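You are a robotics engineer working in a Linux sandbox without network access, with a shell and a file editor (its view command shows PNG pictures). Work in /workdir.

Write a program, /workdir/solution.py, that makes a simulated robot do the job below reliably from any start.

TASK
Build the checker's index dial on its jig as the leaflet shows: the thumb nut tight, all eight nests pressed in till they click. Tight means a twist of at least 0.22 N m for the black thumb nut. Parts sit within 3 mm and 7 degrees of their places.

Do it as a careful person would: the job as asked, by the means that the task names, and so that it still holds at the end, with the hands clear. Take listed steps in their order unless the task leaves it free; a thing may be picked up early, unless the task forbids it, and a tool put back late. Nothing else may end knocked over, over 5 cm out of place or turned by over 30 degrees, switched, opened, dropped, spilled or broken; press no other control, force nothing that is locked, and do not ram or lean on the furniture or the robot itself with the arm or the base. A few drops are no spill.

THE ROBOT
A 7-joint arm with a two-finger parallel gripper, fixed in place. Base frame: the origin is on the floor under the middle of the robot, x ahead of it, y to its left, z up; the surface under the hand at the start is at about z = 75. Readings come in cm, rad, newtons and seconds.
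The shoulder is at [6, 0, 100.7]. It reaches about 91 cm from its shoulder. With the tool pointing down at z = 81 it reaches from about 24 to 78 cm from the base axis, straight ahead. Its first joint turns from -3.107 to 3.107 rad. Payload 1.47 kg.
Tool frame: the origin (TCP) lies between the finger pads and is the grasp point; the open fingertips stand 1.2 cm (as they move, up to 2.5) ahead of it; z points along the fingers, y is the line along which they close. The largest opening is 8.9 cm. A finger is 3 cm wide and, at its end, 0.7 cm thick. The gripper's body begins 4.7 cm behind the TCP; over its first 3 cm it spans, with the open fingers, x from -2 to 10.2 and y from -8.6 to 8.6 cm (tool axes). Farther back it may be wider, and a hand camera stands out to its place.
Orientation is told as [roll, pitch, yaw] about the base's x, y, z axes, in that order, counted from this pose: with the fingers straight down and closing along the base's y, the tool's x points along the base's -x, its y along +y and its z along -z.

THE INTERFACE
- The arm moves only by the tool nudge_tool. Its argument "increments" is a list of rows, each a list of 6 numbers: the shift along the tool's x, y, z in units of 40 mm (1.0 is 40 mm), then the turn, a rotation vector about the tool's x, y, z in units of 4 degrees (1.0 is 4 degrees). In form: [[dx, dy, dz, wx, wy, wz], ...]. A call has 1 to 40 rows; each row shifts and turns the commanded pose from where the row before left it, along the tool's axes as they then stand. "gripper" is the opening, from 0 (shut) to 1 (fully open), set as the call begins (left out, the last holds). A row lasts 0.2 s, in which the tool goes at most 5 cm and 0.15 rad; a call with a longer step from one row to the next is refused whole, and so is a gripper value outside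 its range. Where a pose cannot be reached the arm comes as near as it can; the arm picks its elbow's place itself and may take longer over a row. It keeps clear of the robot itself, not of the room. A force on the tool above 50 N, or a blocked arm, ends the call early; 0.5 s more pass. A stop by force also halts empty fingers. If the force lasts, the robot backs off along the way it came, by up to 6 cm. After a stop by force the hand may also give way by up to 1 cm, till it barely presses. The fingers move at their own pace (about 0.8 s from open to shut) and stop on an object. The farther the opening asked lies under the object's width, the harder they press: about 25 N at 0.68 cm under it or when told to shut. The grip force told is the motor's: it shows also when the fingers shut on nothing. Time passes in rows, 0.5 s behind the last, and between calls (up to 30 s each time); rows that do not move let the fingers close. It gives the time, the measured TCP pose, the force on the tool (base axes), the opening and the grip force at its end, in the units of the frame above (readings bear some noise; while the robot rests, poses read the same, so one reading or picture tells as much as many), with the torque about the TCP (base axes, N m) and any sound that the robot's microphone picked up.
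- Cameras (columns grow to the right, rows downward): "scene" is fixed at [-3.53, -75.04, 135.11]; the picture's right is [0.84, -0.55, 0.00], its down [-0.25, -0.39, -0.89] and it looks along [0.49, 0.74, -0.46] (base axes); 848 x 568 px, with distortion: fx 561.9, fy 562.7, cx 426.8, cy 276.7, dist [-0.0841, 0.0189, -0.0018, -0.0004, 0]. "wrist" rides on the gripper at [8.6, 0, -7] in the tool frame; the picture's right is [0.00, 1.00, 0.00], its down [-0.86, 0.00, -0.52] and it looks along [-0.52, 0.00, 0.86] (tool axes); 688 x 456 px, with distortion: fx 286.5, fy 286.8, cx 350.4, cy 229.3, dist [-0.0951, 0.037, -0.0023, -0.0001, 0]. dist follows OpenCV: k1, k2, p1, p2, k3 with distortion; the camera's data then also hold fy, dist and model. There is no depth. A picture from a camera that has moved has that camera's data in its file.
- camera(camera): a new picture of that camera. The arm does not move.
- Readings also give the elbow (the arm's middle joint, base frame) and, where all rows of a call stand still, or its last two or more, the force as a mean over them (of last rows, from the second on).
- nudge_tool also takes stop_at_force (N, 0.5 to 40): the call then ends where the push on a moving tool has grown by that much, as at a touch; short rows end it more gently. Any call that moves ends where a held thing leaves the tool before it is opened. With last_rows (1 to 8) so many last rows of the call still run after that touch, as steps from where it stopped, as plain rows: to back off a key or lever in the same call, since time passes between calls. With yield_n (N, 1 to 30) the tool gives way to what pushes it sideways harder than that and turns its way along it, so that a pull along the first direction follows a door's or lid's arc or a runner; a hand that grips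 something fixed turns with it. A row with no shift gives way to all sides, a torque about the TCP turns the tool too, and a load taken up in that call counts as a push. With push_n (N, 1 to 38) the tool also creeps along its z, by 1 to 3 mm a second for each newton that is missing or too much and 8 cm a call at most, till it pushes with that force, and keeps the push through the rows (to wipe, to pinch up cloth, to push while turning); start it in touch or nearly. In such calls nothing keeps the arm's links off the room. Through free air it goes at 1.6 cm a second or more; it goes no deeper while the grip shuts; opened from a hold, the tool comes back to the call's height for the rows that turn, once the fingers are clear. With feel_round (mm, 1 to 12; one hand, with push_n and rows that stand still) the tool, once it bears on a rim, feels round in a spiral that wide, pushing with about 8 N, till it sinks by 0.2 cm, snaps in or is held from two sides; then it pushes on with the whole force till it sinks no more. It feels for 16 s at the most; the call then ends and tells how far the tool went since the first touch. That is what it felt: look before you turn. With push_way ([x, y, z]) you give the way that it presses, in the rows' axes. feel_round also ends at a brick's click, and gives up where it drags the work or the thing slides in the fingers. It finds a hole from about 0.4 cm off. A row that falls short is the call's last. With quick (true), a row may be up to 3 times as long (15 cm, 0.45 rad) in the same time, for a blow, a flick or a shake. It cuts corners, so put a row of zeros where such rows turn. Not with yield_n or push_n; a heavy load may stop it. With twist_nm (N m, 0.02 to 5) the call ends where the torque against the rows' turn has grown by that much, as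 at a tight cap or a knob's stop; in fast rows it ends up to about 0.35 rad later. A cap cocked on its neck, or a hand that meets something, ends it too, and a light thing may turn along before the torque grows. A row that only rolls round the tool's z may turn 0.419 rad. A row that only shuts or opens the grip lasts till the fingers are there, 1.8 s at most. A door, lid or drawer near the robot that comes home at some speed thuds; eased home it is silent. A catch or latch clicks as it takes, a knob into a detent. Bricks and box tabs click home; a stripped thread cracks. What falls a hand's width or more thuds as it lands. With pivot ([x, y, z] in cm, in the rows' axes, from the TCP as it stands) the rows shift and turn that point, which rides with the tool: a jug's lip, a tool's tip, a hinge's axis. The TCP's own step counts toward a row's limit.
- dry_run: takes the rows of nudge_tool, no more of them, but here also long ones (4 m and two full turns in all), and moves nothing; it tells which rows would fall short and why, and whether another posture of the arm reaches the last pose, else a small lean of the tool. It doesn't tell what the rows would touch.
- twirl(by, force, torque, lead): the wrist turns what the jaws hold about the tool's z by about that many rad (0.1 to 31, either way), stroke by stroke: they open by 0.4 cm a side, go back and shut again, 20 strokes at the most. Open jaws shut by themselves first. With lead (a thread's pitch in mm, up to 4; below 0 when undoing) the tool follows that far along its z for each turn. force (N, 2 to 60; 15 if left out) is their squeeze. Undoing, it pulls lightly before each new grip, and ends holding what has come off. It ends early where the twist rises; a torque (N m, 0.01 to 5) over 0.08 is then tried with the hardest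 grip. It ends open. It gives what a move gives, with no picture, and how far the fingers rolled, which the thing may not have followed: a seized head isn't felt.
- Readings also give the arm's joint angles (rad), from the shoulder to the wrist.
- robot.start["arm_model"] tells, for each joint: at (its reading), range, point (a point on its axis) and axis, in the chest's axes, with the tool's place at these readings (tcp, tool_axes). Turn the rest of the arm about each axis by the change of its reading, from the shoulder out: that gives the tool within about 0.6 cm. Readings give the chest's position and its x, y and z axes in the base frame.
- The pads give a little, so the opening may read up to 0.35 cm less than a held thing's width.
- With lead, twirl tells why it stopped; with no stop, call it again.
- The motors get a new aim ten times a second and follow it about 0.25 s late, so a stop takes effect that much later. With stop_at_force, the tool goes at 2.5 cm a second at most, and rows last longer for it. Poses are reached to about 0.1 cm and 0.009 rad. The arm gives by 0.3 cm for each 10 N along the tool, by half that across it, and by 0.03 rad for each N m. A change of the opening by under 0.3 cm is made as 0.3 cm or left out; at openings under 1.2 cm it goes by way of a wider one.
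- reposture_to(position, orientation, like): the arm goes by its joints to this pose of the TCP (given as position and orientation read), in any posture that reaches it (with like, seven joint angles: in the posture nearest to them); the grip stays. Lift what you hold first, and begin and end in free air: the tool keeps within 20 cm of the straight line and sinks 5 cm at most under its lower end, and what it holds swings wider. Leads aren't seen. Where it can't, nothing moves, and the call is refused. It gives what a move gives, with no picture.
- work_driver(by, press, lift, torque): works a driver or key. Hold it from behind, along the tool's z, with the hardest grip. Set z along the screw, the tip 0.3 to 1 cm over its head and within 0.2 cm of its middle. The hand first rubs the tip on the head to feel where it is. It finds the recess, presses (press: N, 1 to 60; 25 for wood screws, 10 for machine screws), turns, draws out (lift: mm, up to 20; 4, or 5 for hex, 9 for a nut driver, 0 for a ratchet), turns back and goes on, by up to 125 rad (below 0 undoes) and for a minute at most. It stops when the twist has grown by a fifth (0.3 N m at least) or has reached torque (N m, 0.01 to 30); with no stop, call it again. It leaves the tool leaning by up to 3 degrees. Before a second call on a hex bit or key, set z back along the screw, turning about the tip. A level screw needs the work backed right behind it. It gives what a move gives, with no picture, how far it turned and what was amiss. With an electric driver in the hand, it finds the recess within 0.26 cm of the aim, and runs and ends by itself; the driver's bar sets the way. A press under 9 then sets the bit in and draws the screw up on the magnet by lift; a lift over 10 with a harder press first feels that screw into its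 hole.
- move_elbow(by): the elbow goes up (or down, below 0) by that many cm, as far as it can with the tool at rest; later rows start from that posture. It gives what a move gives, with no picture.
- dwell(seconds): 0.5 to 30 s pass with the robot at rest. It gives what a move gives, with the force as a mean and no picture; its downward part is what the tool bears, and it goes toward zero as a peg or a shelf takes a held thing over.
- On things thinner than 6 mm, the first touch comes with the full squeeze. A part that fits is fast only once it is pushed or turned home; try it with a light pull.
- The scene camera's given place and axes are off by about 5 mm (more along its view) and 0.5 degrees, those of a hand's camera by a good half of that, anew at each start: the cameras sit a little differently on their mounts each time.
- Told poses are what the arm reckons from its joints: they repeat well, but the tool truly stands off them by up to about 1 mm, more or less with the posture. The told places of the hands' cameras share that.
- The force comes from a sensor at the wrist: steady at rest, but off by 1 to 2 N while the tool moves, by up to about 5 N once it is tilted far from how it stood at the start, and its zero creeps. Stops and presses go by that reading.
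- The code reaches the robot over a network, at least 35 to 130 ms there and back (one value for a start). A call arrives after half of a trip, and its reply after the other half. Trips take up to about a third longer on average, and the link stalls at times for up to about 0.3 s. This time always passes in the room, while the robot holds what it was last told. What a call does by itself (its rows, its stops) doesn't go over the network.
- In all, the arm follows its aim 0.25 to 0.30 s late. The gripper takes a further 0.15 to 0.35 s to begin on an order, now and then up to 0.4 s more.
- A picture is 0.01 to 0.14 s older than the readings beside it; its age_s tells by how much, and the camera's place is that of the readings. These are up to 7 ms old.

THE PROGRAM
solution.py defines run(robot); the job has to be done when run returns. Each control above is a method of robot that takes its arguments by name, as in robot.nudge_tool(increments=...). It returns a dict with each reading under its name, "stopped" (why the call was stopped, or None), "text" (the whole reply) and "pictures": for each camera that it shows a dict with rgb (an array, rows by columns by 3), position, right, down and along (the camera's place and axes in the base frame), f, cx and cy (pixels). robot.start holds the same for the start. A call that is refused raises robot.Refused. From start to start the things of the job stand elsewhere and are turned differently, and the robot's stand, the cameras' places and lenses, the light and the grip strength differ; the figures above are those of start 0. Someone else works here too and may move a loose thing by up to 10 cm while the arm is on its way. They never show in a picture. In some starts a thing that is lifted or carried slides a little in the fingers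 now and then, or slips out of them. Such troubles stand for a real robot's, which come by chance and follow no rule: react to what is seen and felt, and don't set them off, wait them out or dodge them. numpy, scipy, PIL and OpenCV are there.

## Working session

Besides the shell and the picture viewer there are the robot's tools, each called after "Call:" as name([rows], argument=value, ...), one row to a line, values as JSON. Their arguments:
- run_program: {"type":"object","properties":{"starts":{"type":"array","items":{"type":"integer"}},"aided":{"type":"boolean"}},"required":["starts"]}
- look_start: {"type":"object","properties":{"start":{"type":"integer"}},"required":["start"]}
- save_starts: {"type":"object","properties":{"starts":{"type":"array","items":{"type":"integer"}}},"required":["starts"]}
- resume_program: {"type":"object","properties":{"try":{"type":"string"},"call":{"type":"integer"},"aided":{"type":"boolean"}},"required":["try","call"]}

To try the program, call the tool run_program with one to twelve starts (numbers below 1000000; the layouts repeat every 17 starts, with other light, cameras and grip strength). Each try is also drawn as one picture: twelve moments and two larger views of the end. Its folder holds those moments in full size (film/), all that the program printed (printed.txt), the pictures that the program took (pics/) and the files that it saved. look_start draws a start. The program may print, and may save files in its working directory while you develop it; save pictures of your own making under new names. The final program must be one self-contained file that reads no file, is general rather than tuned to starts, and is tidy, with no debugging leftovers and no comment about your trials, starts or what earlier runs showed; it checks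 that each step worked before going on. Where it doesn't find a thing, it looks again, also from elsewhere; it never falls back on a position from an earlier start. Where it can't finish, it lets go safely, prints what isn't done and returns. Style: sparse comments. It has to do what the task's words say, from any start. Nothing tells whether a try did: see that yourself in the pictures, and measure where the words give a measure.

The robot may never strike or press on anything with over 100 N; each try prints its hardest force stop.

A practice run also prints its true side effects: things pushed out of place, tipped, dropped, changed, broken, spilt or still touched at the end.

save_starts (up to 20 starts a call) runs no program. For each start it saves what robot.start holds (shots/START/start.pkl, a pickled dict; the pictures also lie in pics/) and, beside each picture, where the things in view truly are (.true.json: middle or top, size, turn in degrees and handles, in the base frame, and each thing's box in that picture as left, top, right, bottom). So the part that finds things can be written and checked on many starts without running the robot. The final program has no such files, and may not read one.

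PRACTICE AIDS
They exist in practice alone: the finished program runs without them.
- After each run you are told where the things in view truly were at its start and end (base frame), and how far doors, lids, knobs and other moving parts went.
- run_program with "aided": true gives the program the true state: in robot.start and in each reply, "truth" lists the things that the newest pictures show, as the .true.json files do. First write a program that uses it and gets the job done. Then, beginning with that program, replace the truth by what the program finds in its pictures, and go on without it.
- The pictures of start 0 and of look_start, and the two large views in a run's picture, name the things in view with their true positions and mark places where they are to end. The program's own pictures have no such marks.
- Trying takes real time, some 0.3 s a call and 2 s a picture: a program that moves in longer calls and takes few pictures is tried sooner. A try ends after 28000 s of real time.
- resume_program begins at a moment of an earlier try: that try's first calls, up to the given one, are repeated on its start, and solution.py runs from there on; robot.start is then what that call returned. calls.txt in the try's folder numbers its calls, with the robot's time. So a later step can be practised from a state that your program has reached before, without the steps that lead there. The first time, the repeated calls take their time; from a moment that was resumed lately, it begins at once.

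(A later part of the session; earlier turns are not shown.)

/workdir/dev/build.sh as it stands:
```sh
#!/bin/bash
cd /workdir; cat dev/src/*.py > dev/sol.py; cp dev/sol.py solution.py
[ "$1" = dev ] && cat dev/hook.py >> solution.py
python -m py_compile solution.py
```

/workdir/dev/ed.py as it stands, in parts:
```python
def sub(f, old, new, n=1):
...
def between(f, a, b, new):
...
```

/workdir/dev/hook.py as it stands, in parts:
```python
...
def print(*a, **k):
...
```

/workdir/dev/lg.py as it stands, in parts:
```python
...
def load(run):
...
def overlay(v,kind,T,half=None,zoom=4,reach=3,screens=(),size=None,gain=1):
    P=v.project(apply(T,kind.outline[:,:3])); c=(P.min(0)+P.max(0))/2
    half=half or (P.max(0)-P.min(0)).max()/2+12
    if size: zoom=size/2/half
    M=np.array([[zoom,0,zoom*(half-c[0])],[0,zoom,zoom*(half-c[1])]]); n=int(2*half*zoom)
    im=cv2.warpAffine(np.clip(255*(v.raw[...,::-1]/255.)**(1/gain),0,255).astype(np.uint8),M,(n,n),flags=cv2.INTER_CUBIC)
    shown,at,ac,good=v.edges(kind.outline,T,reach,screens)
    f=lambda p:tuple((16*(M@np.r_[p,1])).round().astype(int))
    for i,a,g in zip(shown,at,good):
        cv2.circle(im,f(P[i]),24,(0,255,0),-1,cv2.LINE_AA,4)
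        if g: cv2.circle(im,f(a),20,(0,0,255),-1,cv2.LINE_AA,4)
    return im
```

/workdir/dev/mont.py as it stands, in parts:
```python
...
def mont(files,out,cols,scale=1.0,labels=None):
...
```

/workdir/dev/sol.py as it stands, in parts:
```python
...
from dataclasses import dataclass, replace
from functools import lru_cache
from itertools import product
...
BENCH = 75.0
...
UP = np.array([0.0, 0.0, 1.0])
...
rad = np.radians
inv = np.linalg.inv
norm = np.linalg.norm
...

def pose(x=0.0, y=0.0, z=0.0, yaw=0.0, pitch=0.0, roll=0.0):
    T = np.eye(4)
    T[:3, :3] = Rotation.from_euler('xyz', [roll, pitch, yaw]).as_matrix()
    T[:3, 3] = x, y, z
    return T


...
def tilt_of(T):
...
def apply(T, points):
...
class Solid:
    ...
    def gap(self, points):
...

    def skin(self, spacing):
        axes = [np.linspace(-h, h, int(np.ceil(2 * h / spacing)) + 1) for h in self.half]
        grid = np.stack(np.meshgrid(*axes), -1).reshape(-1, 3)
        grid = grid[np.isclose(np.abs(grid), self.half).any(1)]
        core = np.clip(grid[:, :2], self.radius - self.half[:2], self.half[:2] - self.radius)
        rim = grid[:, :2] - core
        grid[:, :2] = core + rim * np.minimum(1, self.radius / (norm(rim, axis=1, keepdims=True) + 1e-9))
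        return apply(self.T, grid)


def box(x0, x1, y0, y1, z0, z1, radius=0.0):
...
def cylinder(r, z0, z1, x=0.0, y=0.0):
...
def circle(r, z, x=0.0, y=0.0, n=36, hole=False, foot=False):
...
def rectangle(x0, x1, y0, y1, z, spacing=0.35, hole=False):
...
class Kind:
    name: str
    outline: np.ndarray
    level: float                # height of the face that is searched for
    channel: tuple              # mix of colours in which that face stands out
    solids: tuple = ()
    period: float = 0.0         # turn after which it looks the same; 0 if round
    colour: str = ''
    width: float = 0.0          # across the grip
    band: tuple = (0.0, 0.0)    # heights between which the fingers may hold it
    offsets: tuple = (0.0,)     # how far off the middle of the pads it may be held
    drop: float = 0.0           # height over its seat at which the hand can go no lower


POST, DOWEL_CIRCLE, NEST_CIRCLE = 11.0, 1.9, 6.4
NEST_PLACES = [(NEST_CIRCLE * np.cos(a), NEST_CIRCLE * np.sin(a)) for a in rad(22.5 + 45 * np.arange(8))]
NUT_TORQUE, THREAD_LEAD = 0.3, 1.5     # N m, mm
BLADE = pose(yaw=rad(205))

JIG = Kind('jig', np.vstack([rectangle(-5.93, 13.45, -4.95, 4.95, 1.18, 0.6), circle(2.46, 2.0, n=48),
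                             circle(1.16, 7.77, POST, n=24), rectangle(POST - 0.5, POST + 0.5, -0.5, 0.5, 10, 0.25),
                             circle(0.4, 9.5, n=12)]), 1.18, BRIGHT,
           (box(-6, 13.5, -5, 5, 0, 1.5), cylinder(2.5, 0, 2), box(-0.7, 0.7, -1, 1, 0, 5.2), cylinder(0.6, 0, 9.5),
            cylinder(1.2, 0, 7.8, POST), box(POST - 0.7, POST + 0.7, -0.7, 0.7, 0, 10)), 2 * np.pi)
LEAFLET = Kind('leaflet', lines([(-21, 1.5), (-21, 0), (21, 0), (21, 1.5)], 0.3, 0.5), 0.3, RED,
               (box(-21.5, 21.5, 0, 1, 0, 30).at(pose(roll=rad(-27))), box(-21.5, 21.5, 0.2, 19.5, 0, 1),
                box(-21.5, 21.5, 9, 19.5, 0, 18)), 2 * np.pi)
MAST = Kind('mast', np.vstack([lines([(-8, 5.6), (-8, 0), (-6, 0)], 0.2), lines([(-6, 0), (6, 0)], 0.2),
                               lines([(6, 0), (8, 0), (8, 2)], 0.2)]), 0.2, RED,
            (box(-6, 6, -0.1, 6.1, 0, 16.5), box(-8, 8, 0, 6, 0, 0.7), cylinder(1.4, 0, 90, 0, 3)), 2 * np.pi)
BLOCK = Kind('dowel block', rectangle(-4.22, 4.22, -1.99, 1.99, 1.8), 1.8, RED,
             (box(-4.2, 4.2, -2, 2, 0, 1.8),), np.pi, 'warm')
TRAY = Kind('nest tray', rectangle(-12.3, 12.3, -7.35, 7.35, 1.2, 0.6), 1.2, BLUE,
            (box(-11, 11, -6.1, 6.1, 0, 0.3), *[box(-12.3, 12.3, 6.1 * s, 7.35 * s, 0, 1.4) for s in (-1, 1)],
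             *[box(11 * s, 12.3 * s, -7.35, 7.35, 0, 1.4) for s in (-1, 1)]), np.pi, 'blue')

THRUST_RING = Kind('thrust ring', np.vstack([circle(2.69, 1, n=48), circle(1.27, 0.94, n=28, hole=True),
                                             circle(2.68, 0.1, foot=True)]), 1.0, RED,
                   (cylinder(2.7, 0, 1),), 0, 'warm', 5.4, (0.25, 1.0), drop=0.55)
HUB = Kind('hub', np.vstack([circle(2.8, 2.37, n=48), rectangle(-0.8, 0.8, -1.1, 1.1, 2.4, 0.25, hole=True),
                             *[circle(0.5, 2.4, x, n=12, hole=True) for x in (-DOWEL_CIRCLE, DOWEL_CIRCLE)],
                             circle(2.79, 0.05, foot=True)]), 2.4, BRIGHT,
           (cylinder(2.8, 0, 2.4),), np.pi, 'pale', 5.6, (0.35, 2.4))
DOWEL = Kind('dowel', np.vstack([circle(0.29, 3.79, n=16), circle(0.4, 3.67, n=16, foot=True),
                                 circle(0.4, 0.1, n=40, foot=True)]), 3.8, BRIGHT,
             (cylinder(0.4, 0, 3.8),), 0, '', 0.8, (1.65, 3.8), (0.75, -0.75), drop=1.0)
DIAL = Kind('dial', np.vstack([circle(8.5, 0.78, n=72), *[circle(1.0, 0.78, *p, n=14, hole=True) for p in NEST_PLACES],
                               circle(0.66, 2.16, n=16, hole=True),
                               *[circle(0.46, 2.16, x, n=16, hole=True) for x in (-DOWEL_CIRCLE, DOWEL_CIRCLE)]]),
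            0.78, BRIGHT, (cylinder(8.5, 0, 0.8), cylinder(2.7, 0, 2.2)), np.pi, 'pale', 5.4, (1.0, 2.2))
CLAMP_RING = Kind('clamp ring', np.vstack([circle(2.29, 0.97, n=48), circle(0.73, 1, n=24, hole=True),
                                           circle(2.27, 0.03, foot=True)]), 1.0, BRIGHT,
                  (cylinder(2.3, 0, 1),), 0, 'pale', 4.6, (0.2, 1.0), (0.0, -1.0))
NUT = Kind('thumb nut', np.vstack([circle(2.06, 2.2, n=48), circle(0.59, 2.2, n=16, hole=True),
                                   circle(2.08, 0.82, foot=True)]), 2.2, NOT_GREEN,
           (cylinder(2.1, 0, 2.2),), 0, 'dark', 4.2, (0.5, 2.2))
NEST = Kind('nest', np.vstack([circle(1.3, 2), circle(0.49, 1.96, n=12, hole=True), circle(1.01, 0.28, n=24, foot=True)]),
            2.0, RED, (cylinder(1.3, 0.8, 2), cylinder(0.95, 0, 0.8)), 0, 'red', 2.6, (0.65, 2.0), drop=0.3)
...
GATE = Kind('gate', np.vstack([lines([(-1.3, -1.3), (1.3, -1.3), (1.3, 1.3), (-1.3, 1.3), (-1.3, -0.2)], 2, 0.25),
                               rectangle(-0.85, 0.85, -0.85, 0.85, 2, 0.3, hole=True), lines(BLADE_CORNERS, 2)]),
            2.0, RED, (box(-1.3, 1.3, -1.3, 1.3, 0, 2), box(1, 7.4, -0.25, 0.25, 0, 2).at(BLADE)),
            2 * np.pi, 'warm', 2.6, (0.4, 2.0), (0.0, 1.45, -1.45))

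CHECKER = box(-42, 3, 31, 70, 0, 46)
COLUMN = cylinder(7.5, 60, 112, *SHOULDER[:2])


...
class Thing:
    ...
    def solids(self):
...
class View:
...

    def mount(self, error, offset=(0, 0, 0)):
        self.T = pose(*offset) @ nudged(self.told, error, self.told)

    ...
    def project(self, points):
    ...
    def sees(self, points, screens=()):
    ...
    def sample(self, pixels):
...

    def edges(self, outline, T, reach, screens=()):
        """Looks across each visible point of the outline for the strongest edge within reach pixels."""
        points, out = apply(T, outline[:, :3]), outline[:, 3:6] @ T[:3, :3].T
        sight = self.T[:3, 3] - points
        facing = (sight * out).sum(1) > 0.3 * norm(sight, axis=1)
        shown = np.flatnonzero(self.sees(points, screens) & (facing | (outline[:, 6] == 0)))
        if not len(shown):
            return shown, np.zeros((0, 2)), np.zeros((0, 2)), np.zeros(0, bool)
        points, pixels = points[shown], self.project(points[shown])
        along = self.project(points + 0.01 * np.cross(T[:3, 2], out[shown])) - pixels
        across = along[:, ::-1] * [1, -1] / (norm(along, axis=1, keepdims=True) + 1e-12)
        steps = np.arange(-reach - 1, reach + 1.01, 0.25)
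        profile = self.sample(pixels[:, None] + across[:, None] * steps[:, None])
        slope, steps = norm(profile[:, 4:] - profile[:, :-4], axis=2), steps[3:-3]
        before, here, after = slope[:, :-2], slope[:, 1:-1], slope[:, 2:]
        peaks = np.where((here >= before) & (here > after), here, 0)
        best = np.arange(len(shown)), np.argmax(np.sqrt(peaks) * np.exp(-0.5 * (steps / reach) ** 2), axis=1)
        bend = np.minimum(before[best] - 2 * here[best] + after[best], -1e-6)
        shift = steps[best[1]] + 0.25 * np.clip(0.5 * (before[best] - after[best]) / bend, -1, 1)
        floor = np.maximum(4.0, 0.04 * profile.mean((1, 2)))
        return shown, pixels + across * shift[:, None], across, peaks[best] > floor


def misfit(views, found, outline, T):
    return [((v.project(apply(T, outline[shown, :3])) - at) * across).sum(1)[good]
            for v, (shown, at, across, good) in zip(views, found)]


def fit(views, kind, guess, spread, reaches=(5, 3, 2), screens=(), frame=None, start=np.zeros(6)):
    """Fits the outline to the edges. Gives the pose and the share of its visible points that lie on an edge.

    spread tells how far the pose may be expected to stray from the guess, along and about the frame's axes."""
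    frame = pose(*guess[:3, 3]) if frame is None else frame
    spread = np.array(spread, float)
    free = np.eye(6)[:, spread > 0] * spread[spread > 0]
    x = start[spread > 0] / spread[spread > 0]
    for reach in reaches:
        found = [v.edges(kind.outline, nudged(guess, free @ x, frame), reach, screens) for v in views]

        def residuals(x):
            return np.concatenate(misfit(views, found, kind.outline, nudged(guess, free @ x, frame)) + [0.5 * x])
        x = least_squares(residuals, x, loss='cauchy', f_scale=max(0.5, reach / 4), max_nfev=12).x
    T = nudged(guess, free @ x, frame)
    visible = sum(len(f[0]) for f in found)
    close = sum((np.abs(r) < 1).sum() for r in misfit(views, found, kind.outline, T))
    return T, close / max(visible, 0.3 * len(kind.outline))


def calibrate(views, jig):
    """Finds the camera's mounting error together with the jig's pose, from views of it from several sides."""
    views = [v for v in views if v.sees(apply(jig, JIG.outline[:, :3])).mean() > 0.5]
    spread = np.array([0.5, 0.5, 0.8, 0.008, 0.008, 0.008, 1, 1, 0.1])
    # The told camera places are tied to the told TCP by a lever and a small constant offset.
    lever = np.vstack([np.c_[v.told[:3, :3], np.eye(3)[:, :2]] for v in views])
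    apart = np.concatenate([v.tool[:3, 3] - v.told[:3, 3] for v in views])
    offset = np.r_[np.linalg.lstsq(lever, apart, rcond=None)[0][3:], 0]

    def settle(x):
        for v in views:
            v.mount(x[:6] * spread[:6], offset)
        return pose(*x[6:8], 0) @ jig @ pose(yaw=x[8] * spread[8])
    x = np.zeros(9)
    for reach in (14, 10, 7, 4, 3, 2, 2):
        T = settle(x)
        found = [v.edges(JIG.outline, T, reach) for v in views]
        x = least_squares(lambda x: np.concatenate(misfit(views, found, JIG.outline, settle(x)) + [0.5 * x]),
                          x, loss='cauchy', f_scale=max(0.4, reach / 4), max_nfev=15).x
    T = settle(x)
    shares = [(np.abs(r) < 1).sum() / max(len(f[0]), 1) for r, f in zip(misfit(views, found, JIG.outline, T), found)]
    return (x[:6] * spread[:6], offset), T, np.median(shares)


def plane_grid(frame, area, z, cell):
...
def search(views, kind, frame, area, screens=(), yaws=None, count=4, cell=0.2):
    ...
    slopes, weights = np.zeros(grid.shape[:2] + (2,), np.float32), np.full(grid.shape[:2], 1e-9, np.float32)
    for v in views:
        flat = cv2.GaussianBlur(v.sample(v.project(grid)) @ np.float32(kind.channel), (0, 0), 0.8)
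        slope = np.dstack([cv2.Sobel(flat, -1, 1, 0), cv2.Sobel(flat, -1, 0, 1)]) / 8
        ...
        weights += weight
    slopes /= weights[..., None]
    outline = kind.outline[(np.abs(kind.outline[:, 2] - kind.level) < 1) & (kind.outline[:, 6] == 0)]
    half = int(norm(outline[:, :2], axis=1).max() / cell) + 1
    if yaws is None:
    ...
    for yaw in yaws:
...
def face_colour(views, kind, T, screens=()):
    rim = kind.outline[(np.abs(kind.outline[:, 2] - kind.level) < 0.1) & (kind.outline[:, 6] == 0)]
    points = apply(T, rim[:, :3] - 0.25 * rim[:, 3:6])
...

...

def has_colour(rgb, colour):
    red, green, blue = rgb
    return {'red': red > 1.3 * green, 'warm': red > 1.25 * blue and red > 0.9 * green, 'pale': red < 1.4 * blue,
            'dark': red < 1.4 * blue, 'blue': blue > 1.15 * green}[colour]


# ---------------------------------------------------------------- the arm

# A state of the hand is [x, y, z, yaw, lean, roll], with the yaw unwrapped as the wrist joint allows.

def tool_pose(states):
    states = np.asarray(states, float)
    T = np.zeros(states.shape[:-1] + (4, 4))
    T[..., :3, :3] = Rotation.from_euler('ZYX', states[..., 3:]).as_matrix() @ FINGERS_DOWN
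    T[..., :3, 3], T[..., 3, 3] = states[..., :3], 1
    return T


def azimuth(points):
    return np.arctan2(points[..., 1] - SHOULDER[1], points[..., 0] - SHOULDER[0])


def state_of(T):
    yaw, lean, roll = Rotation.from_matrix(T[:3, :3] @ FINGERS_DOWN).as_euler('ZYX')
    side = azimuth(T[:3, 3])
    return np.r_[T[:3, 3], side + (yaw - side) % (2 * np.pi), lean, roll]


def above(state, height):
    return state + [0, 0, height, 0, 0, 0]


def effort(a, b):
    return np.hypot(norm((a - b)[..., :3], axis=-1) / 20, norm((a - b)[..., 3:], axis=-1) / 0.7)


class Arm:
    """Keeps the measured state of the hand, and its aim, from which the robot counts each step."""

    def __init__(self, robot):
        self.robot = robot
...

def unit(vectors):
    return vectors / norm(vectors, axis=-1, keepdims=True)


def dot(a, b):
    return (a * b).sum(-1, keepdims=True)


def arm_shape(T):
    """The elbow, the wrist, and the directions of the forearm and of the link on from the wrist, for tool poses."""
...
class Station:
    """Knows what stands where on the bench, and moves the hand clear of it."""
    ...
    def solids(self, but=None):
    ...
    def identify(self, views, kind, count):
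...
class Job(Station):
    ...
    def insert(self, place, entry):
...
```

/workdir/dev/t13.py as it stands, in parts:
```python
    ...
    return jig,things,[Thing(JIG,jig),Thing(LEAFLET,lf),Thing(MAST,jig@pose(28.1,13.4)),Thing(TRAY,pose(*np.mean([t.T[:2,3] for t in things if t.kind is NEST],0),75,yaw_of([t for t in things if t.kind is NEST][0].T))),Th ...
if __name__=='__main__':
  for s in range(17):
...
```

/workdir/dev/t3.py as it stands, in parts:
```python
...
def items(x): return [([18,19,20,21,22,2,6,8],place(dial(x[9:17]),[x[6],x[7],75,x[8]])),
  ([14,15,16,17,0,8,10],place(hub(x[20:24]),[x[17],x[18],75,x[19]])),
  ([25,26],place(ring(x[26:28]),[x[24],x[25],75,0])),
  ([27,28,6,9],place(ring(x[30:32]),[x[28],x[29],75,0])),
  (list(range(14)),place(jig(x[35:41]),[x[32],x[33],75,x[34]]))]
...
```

```bash
cd /workdir && cat dev/mont.py; cat runs/025_start22/printed.txt | head -30; cat > dev/t22.py <<'E'
from lg import *
d,V=load('025_start22')
ims=[V[k].raw[...,::-1] for k in (38,41,44,47)]
cv2.imwrite('/workdir/dev/o.png',np.vstack([np.hstack(ims[:2]),np.hstack(ims[2:])]))
E
python dev/t22.py
```

```text
import cv2, numpy as np, sys
def mont(files,out,cols,scale=1.0,labels=None):
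    ims=[cv2.imread(f) if isinstance(f,str) else f for f in files]
    ims=[cv2.resize(i,None,fx=scale,fy=scale,interpolation=cv2.INTER_AREA if scale<1 else cv2.INTER_CUBIC) for i in ims]
    h=max(i.shape[0] for i in ims); w=max(i.shape[1] for i in ims)
    rows=(len(ims)+cols-1)//cols
    M=np.zeros((rows*h,cols*w,3),np.uint8)
    for k,i in enumerate(ims):
        if i.ndim==2: i=cv2.cvtColor(i,cv2.COLOR_GRAY2BGR)
        r,c=divmod(k,cols); M[r*h:r*h+i.shape[0],c*w:c*w+i.shape[1]]=i
        if labels: cv2.putText(M,str(labels[k]),(c*w+4,r*h+18),0,0.6,(0,255,255),2)
    cv2.imwrite(out,M)
thumb nut there is no clear way for the hand
nest there is no clear way for the hand
survey 37 41
mid 53
53 bronze thrust ring [34.8, 0.4, 75.5] 180 -19.0
56 dial hub [42.2, 11.6, 76.6] 171 129.0
59 steel clamp ring [51.9, -6.3, 76.1] 16 -111.0
62 steel dowel [30.4, -8.9, 75.4] 90 -46.0
65 steel dowel [51.2, -26.2, 75.4] 90 -50.0
68 yellow reject gate [39.2, 35.4, 76.0] 180 63.0
71 red nest [50.2, -28.9, 76.3] 63 -42.0
74 red nest [50.2, 9.2, 76.3] 90 -127.0
77 red nest [56.9, -6.3, 76.6] 146 -162.0
```

View /workdir/dev/o.png

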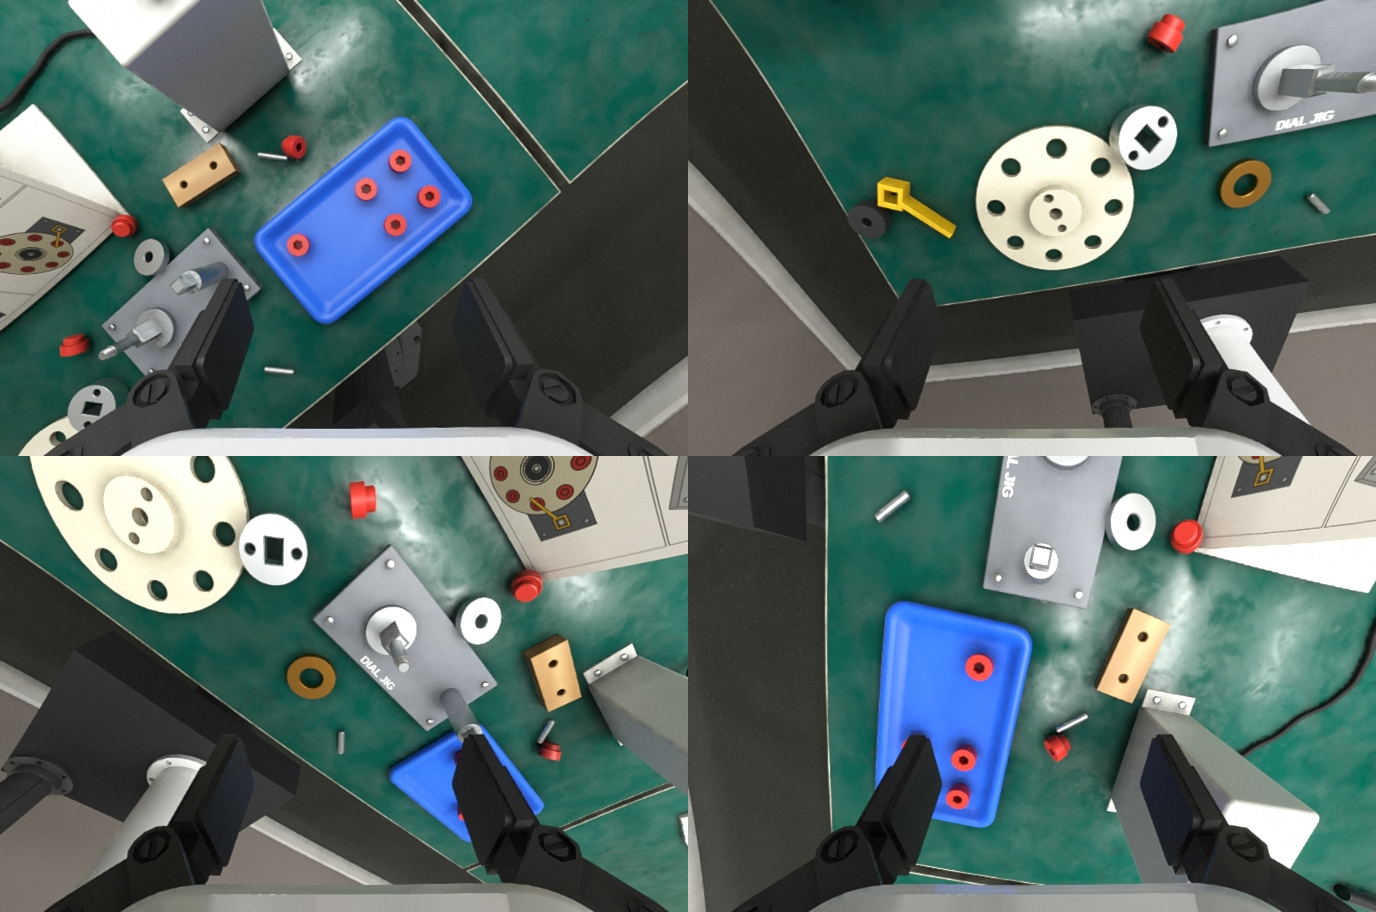

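```bash
cd /workdir && cat runs/025_start25/printed.txt runs/025_start30/printed.txt | grep '^[0-9]'; cat > dev/t22.py <<'E'
from lg import *
ims=[]
for run,ks in (('025_start22',(53,56,59,62,68,71,74,77)),('025_start25',(59,62,68)),('025_start30',(75,))):
    d,V=load(run)
    L={int(l.split()[0]):l for l in open(glob.glob(f'/workdir/runs/{run}/printed.txt')[0]) if l[0].isdigit()}
    for k in ks:
        c=np.array(eval(L[k][L[k].index('['):L[k].index(']')+1]))
        for j in (0,1):
            v=V[k+j]; p=v.project(c); h=58
            M=np.array([[2,0,2*(h-p[0])],[0,2,2*(h-p[1])]])
            ims.append(cv2.warpAffine(v.raw[...,::-1].copy(),M,(4*h,4*h),flags=cv2.INTER_CUBIC))
mont(ims,'/workdir/dev/o.png',6)
print(d['truth'][75][0])
E
python dev/t22.py
```

```text
56 bronze thrust ring [21.5, 40.2, 76.4] 19 -138.0
59 steel clamp ring [35.1, 40.5, 76.7] 0 123.0
62 steel dowel [32.4, 36.9, 76.6] 90 -59.0
65 steel dowel [48.0, 24.8, 75.4] 90 -51.0
68 yellow reject gate [-1.0, 60.8, 1.0] 90 -40.0
68 red nest [41.5, 31.5, 76.0] 180 -144.0
71 red nest [42.1, 11.1, 76.6] 90 21.0
74 red nest [34.8, 49.2, 76.0] 180 133.0
54 bronze thrust ring [-30.1, -63.8, 0.5] 180 -50.0
54 steel dowel [38.3, 35.0, 76.6] 90 -6.0
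57 steel dowel [46.8, 29.9, 75.4] 90 -74.0
60 yellow reject gate [6.0, 69.9, 76.0] 180 -70.0
63 red nest [52.9, 2.8, 76.6] 90 -64.0
66 red nest [42.7, 23.9, 76.3] 90 -28.0
69 red nest [29.6, 52.7, 76.3] 63 171.0
72 red nest [39.4, 55.0, 76.0] 180 -151.0
75 black thumb nut [16.1, 61.5, 77.1] 90 30.0
{'name': 'bronze thrust ring', 'centre': [-30.1, -63.8, 0.5], 'size': [5.4, 5.4, 1.0], 'yaw': -50.0, 'tilt': 180, 'foot_top_z': [0.0, 1.0]}
```

View /workdir/dev/o.png

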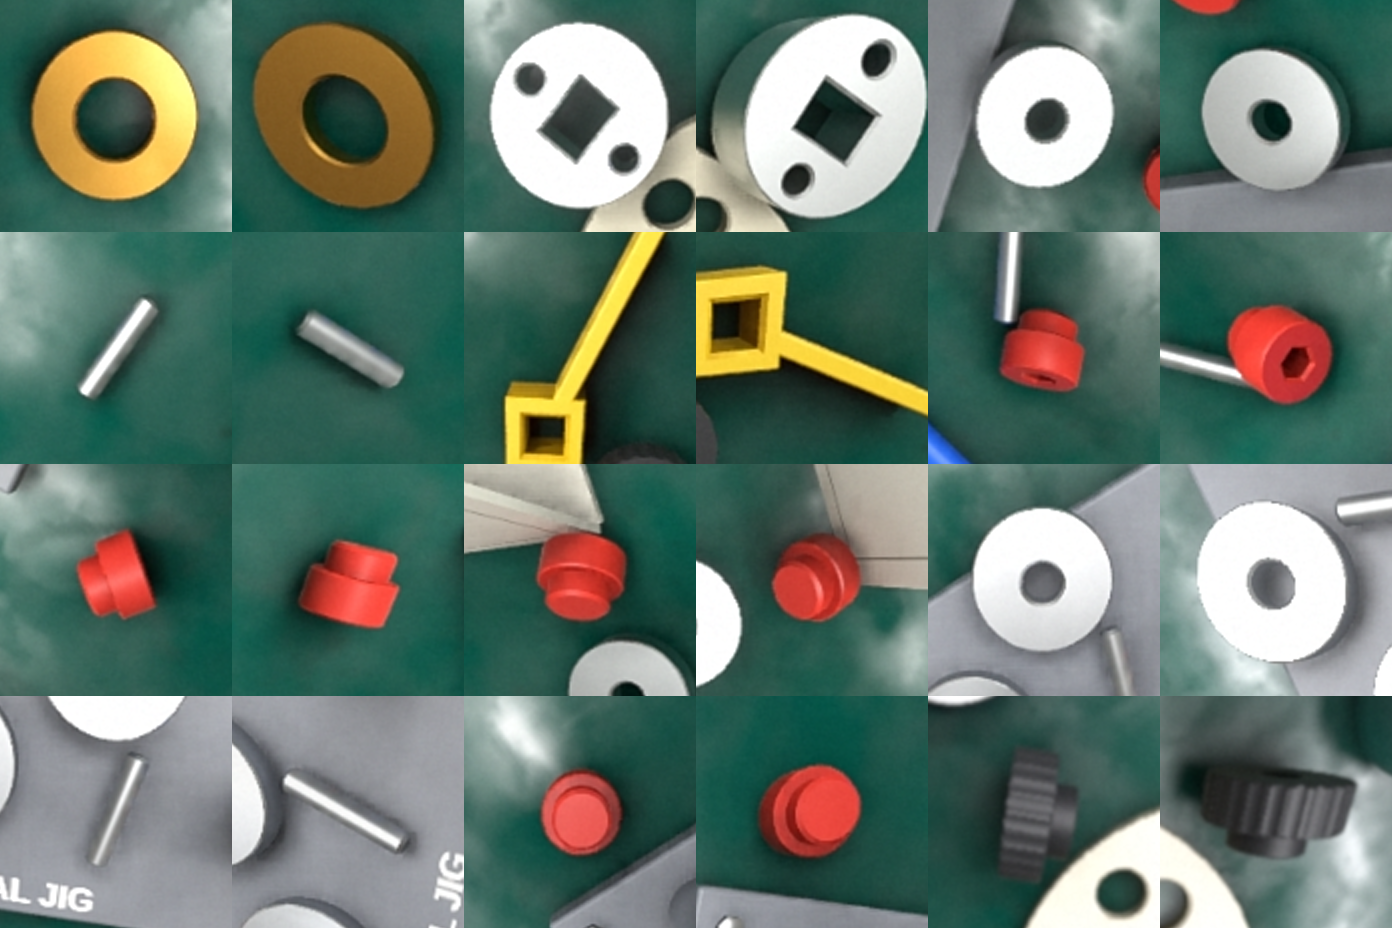

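```bash
cd /workdir && cat dev/ed.py; cp -r dev/src dev/src_before_strays; cat > dev/t22.py <<'E'
from lg import *
d,V=load('025_start22')
jig=d['jig']
ims=[]
for k in (5,6,7):
    v=V[k]
    g=plane_grid(jig,(-7,15,-6,6),1.5,0.03)
    im=cv2.remap(v.raw[...,::-1].copy(),v.project(g).astype(np.float32),None,cv2.INTER_CUBIC)
    for u in (-4.8,12.3):
        for w in (-3.8,3.8): cv2.circle(im,(int((u+7)/.03),int((w+6)/.03)),int(.45/.03),(0,0,255),1)
    ims.append(im)
mont(ims[:2],'/workdir/dev/o.png',2,0.8)
E
python dev/t22.py
```

```text
def sub(f, old, new, n=1):
    p=f'/workdir/dev/src/{f}.py' if '/' not in f else f; s=open(p).read()
    assert s.count(old)>=1, ('missing', f, old[:60])
    assert n==0 or s.count(old)==n, ('count', s.count(old), old[:60])
    open(p,'w').write(s.replace(old,new))
def between(f, a, b, new):
    p=f'/workdir/dev/src/{f}.py' if '/' not in f else f; s=open(p).read()
    i=s.index(a); j=s.index(b,i) if b else len(s)
    open(p,'w').write(s[:i]+new+s[j:])
```

View /workdir/dev/o.png

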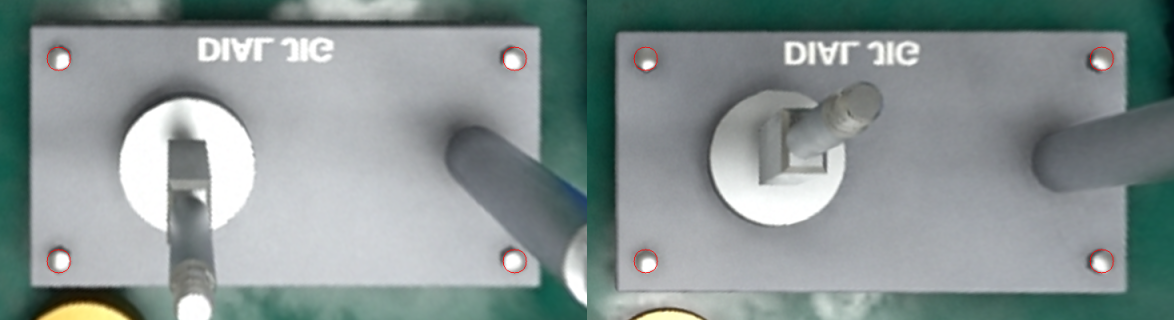

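```bash
cd /workdir && cat > /tmp/e1.py <<'E'
import sys; sys.path.insert(0,'/workdir/dev')
from ed import *
sub('b_things','''    drop: float = 0.0           # height over its seat at which the hand can go no lower
''','''    drop: float = 0.0           # height over its seat at which the hand can go no lower
    tumbled: bool = False       # may lie in any way

    @property
    def top(self):
        return self.outline[self.outline[:, 6] == 0]

    @property
    def radius(self):
        return norm(self.outline[:, :2], axis=1).max()

    @property
    def middle(self):
        return self.level / 2 * UP

    def edges(self, eye):
        """Points and directions of the edges that show from the eye, all in the thing's own frame."""
        if not self.tumbled:
            facing = dot(unit(eye - self.outline[:, :3]), self.outline[:, 3:6])[:, 0] > 0.3
            rows = self.outline[facing | (self.outline[:, 6] == 0)]
            return rows[:, :3], np.cross(UP, rows[:, 3:6])
        rows = np.vstack([self.top] + [solid.base() for solid in self.solids])
        flanks = [side * s.radius * unit(np.cross(UP, eye)) + (s.T[2, 3] + z) * UP for s in self.solids if s.radius
                  for side in (-1, 1) for z in np.arange(0.15 - s.half[2], s.half[2] - 0.1, 0.2)]
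        points = np.vstack([rows[:, :3], *flanks])
        ways = np.vstack([np.cross(UP, rows[:, 3:6])] + [UP] * len(flanks))
        rays = points + np.array([0.2, 0.5, 1, 2, 3])[:, None, None] * unit(eye - points)
        shown = np.min([solid.gap(rays) for solid in self.solids], axis=(0, 1)) > -0.03
        return points[shown], ways[shown]
''')
sub('b_things','''(box(-6, 13.5, -5, 5, 0, 1.5), cylinder(2.5, 0, 2), box(-0.7, 0.7, -1, 1, 0, 5.2), cylinder(0.6, 0, 9.5),
            cylinder(1.2, 0, 7.8, POST), box(POST - 0.7, POST + 0.7, -0.7, 0.7, 0, 10)), 2 * np.pi)''','''(box(-6, 13.5, -5, 5, 0, 1.2), *[cylinder(0.45, 0, 1.6, x, y) for x in (-4.8, 12.3) for y in (-3.8, 3.8)],
            cylinder(2.5, 0, 2), box(-0.7, 0.7, -1, 1, 0, 5.2), cylinder(0.6, 0, 9.5),
            cylinder(1.2, 0, 7.8, POST), box(POST - 0.7, POST + 0.7, -0.7, 0.7, 0, 10)), 2 * np.pi)''')
sub('b_things',"(cylinder(2.1, 0, 2.2),), 0, 'dark'","(cylinder(2.1, 0.8, 2.2), cylinder(1.15, 0, 0.8)), 0, 'dark'")
sub('b_things',"(cylinder(0.4, 0, 3.8),), 0, '', 0.8","(cylinder(0.4, 0, 3.8),), 0, 'pale', 0.8")
sub('b_things',"(cylinder(8.5, 0, 0.8), cylinder(2.7, 0, 2.2))","(cylinder(8.5, 0, 0.8), cylinder(2.7, 0.8, 2.2))")
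sub('b_things','''

CHECKER = box''','''TWO_FACED = THRUST_RING, HUB, DOWEL, CLAMP_RING

CHECKER = box''')
between('e_planning','def unit(','def arm_shape','')
sub('a_geometry','def pose(x=','''def unit(vectors):
    return vectors / (norm(vectors, axis=-1, keepdims=True) + 1e-12)


def dot(a, b):
    return (a * b).sum(-1, keepdims=True)


def pose(x=''')
sub('a_geometry','''    def skin(self, spacing):''','''    def base(self):
        """The outline of its underside."""
        x, y, z = self.half
        rows = circle(x, -z, n=int(12 * x) + 12) if self.radius else rectangle(-x, x, -y, y, -z)
        return np.c_[apply(self.T, rows[:, :3]), rows[:, 3:6] @ self.T[:3, :3].T, rows[:, 6]]

    def skin(self, spacing):''')
between('c_vision','    def edges(self, outline','        steps = np.arange(-reach - 1','''    def edges(self, kind, T, reach, screens=()):
        """Looks across each visible point of the thing's outline for the strongest edge within reach pixels."""
        points, ways = kind.edges(apply(inv(T), self.T[:3, 3]))
        shown = self.sees(apply(T, points), screens)
        points, ways = points[shown], ways[shown]
        if not shown.any():
            return points, np.zeros((0, 2)), np.zeros((0, 2)), np.zeros(0, bool)
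        pixels = self.project(apply(T, points))
        across = unit(self.project(apply(T, points + 0.01 * ways)) - pixels)[:, ::-1] * [1, -1]
''')
sub('c_vision','best = np.arange(len(shown)), np','best = np.arange(len(points)), np')
sub('c_vision','return shown, pixels + across','return points, pixels + across')
between('c_vision','def misfit(','def fit(','''def misfit(views, found, T):
    return [((v.project(apply(T, points)) - at) * across).sum(1)[good]
            for v, (points, at, across, good) in zip(views, found)]


''')
sub('c_vision','v.edges(kind.outline, nudged','v.edges(kind, nudged')
sub('c_vision','misfit(views, found, kind.outline, ','misfit(views, found, ',2)
sub('c_vision','v.edges(JIG.outline, T','v.edges(JIG, T')
sub('c_vision','misfit(views, found, JIG.outline, ','misfit(views, found, ',2)
sub('c_vision',"outline = kind.outline[(np.abs(kind.outline[:, 2] - kind.level) < 1) & (kind.outline[:, 6] == 0)]","outline = kind.top[np.abs(kind.top[:, 2] - kind.level) < 1]")
sub('c_vision',"rim = kind.outline[(np.abs(kind.outline[:, 2] - kind.level) < 0.1) & (kind.outline[:, 6] == 0)]","rim = kind.top[np.abs(kind.top[:, 2] - kind.level) < 0.1]")
between('c_vision','def has_colour','',r'''def has_colour(rgb, colour):
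    red, green, blue = np.moveaxis(rgb, -1, 0)
    grey = (red < 1.4 * blue) & (red > 0.72 * green)
    return {'red': red > 1.3 * green, 'warm': (red > 1.25 * blue) & (red > 0.9 * green), 'pale': grey, 'dark': grey,
            'blue': blue > 1.15 * green}[colour]


def suspects(views, kind, points, solids):
    """Those of the points that have the kind's colour in the pictures that show them."""
    matches = np.array([has_colour(v.sample(v.project(points)), kind.colour) for v in views])
    points, matches = points[matches.any(0)], matches[:, matches.any(0)]
    shown = np.array([v.sees(points, solids) for v in views])
    return points[(matches & shown).sum(0) > 0.7 * shown.sum(0)]


def attitudes(kind):
    """Turns about the part's middle that point its axis every way."""
    return [pose(yaw=heading, pitch=tilt) @ pose(*-kind.middle, yaw=spin)
            for tilt in rad(np.arange(0, 91 if kind in TWO_FACED else 181, 15))
            for heading in np.linspace(0, 2 * np.pi, round(24 * np.sin(tilt)) or 1, endpoint=False)
            for spin in rad(np.arange(0, 360 if kind is GATE else 1, 15))]


def search_tumbled(views, kind, centre, solids, half=3.0):
    """Matches the part in every attitude, resting on the solids all round the centre. Gives the best poses."""
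    shape, span = replace(kind, tumbled=True), half + kind.radius + 2.5
    ground = plane_grid(pose(*centre[:2]), (-span, span, -span, span), BENCH, 0.1)
    for solid in solids:
        top = solid.T[2, 3] + solid.half[2]
        ground[(solid.gap(ground * [1, 1, 0] + solid.T[2, 3] * UP) < 0) & (ground[..., 2] < top), 2] = top
    spots = plane_grid(pose(*centre[:2]), (-half, half, -half, half), 0, 0.2).reshape(-1, 1, 3)
    rims = np.vstack([kind.top] + [solid.base() for solid in kind.solids])[:, :3]
    hits = []
    for turn in attitudes(kind):
        column, row, _ = np.moveaxis(np.rint((spots + apply(turn, rims) - ground[0, 0]) / 0.1).astype(int), -1, 0)
        spots[:, 0, 2] = (ground[row, column, 2] - apply(turn, rims)[:, 2]).max(1)
        T, scores = pose(*centre) @ turn, 0
        for v in views:
            points, ways = shape.edges(apply(inv(T), v.T[:3, 3]))
            along = (v.project(apply(T, points + 0.01 * ways)) - v.project(apply(T, points))) @ [1, 1j]
            grain = cv2.remap(v.grain, v.project(spots + apply(turn, points)).astype(np.float32), None, cv2.INTER_LINEAR)
            scores += (-(grain @ [1, -1j] * (along / abs(along)) ** 2).real - 0.2) @ (abs(along) / abs(along).max())
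        hits.append((scores.max(), pose(*spots[np.argmax(scores), 0]) @ turn))
    return [T for _, T in sorted(hits, key=lambda hit: -hit[0])[:6]]


def fit_tumbled(views, kind, centre, solids, half=3.0):
    """The pose of a part that may lie in any way near the centre, and the share of its outline that was found."""
    views = sorted((v for v in views if v.sees(centre[None], solids)[0]), key=lambda v: norm(v.T[:3, 3] - centre))[:4]
    if not views:
        return pose(*centre), 0.0
    spins = rad(np.arange(0, 180, 15) if kind in (HUB, DIAL) else [0])
    shape, spread = replace(kind, tumbled=True), (0.3, 0.3, 0.15, 0.15, 0.15, 0.15)

    def refine(T, reaches):
        return fit(views, shape, T, spread, reaches, solids, pose(*apply(T, kind.middle)))
    best = max((refine(T, (5, 3, 2)) for T in search_tumbled(views, kind, centre, solids, half)), key=lambda f: f[1])
    return max((refine(best[0] @ pose(yaw=spin), (4, 3, 2)) for spin in spins), key=lambda f: f[1])


''')
sub('c_vision','''    def mount(self, error''','''    @cached_property
    def grain(self):
        """How clear an edge runs through each pixel, and its direction as a doubled angle."""
        dx, dy = (cv2.Sobel(self.rgb, -1, *order) / 8 for order in ((1, 0), (0, 1)))
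        xx, yy, xy = (cv2.GaussianBlur(square.sum(2), (0, 0), 0.8) for square in (dx * dx, dy * dy, dx * dy))
        return np.dstack([xx - yy, 2 * xy]) / (xx + yy + 1e-3)[..., None] * (1 - 6 / (np.sqrt(xx + yy) + 6))[..., None]

    def mount(self, error''')
sub('a_geometry','from functools import lru_cache','from functools import cached_property, lru_cache')
sub('/workdir/dev/lg.py',"shown,at,ac,good=v.edges(kind.outline,T,reach,screens)","pts,at,ac,good=v.edges(kind,T,reach,screens); P=v.project(apply(T,pts)); shown=range(len(P))")
E
python /tmp/e1.py && dev/build.sh dev && cat > dev/t23.py <<'E'
from lg import *
K={'bronze':THRUST_RING,'hub':HUB,'clamp':CLAMP_RING,'dowel':DOWEL,'gate':GATE,'nest':NEST,'nut':NUT}
def cases(run):
    d,V=load(run)
    for l in open(glob.glob(f'/workdir/runs/{run}/printed.txt')[0]):
        if l[0].isdigit():
            k=int(l.split()[0]); c=np.array(eval(l[l.index('['):l.index(']')+1]))
            if c[2]>70: yield d,V,k,next(v for n,v in K.items() if n in l),c,l.split(']')[1].split()
def known(d,V,ks):
    st=Station.__new__(Station); st.jig=d['jig']; st.loose=[]
    st.fixed=[Thing({'jig':JIG,'leaflet':LEAFLET,'mast':MAST}[n],T) for n,T in d['fixed']]
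    for kind,n in ((TRAY,1),(DIAL,1),(BLOCK,1),(NEST,8)): st.loose+=st.identify([V[k] for k in ks],kind,n)
    return st
SURV={'025_start22':(range(37,41),53),'025_start25':(range(39,44),56),'025_start30':(range(38,42),54)}
if __name__=='__main__':
  ims=[]
  for run in sys.argv[1:]:
    st=None
    for d,V,k,kind,c,rest in cases(run):
        if kind is GATE: continue
        st=st or known(d,V,SURV[run][0]); solids=[s for t in st.fixed+st.loose for s in t.solids() if norm(t.T[:3,3]-c)>1.5]
        t0=time.time(); T,share=fit_tumbled(V[k:k+3],kind,c+[1,-1,0],solids)
        print(k,kind.name,f'{share:.2f} err',(apply(T,kind.middle)-c).round(2),'tilt',np.degrees(tilt_of(T)).round(),rest,f'{time.time()-t0:.1f}s')
        ims.append(overlay(V[k],replace(kind,tumbled=True),T,size=220,screens=solids))
  mont(ims,'/workdir/dev/o.png',6)
E
python dev/t23.py 025_start22 025_start25 025_start30
```

```text
53 thrust ring 0.74 err [-0.07 -0.05  0.01] tilt 1.0 ['180', '-19.0'] 2.4s
56 hub 0.90 err [-0.05 -0.02  0.07] tilt 9.0 ['171', '129.0'] 3.6s
59 clamp ring 0.90 err [-0.06 -0.02  0.08] tilt 16.0 ['16', '-111.0'] 2.2s
62 dowel 0.79 err [-0.    0.09  0.16] tilt 89.0 ['90', '-46.0'] 1.7s
65 dowel 0.64 err [-0.14 -0.11  0.17] tilt 90.0 ['90', '-50.0'] 1.8s
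71 nest 0.77 err [-0.02  0.01  0.08] tilt 63.0 ['63', '-42.0'] 3.3s
74 nest 0.81 err [-0.03 -0.06  0.03] tilt 89.0 ['90', '-127.0'] 3.0s
77 nest 0.83 err [ 0.03 -0.04  0.  ] tilt 149.0 ['146', '-162.0'] 3.1s
56 thrust ring 0.83 err [ 0.01  0.   -0.01] tilt 19.0 ['19', '-138.0'] 2.0s
59 clamp ring 0.76 err [-0.07  0.07 -0.03] tilt 2.0 ['0', '123.0'] 2.1s
62 dowel 0.69 err [ 0.08  0.02 -0.38] tilt 90.0 ['90', '-59.0'] 1.7s
65 dowel 0.65 err [-0.06 -0.08  0.13] tilt 90.0 ['90', '-51.0'] 1.6s
68 nest 0.83 err [0.   0.03 0.09] tilt 177.0 ['180', '-144.0'] 3.2s
71 nest 0.68 err [ 1.35 -1.88  1.66] tilt 157.0 ['90', '21.0'] 1.3s
74 nest 0.86 err [ 0.03 -0.    0.01] tilt 177.0 ['180', '133.0'] 3.0s
54 dowel 0.71 err [-0.44 -0.   -0.01] tilt 89.0 ['90', '-6.0'] 1.7s
57 dowel 0.72 err [-0.05 -0.03 -0.14] tilt 90.0 ['90', '-74.0'] 1.6s
63 nest 0.74 err [-0.11  0.01  0.09] tilt 87.0 ['90', '-64.0'] 3.2s
66 nest 0.70 err [-0.09  0.09  0.09] tilt 90.0 ['90', '-28.0'] 3.2s
69 nest 0.83 err [-0.05 -0.02  0.01] tilt 65.0 ['63', '171.0'] 3.0s
72 nest 0.70 err [-0.12 -0.08  0.08] tilt 177.0 ['180', '-151.0'] 3.2s
75 thumb nut 0.59 err [-0.2   0.01 -0.02] tilt 86.0 ['90', '30.0'] 3.7s
```

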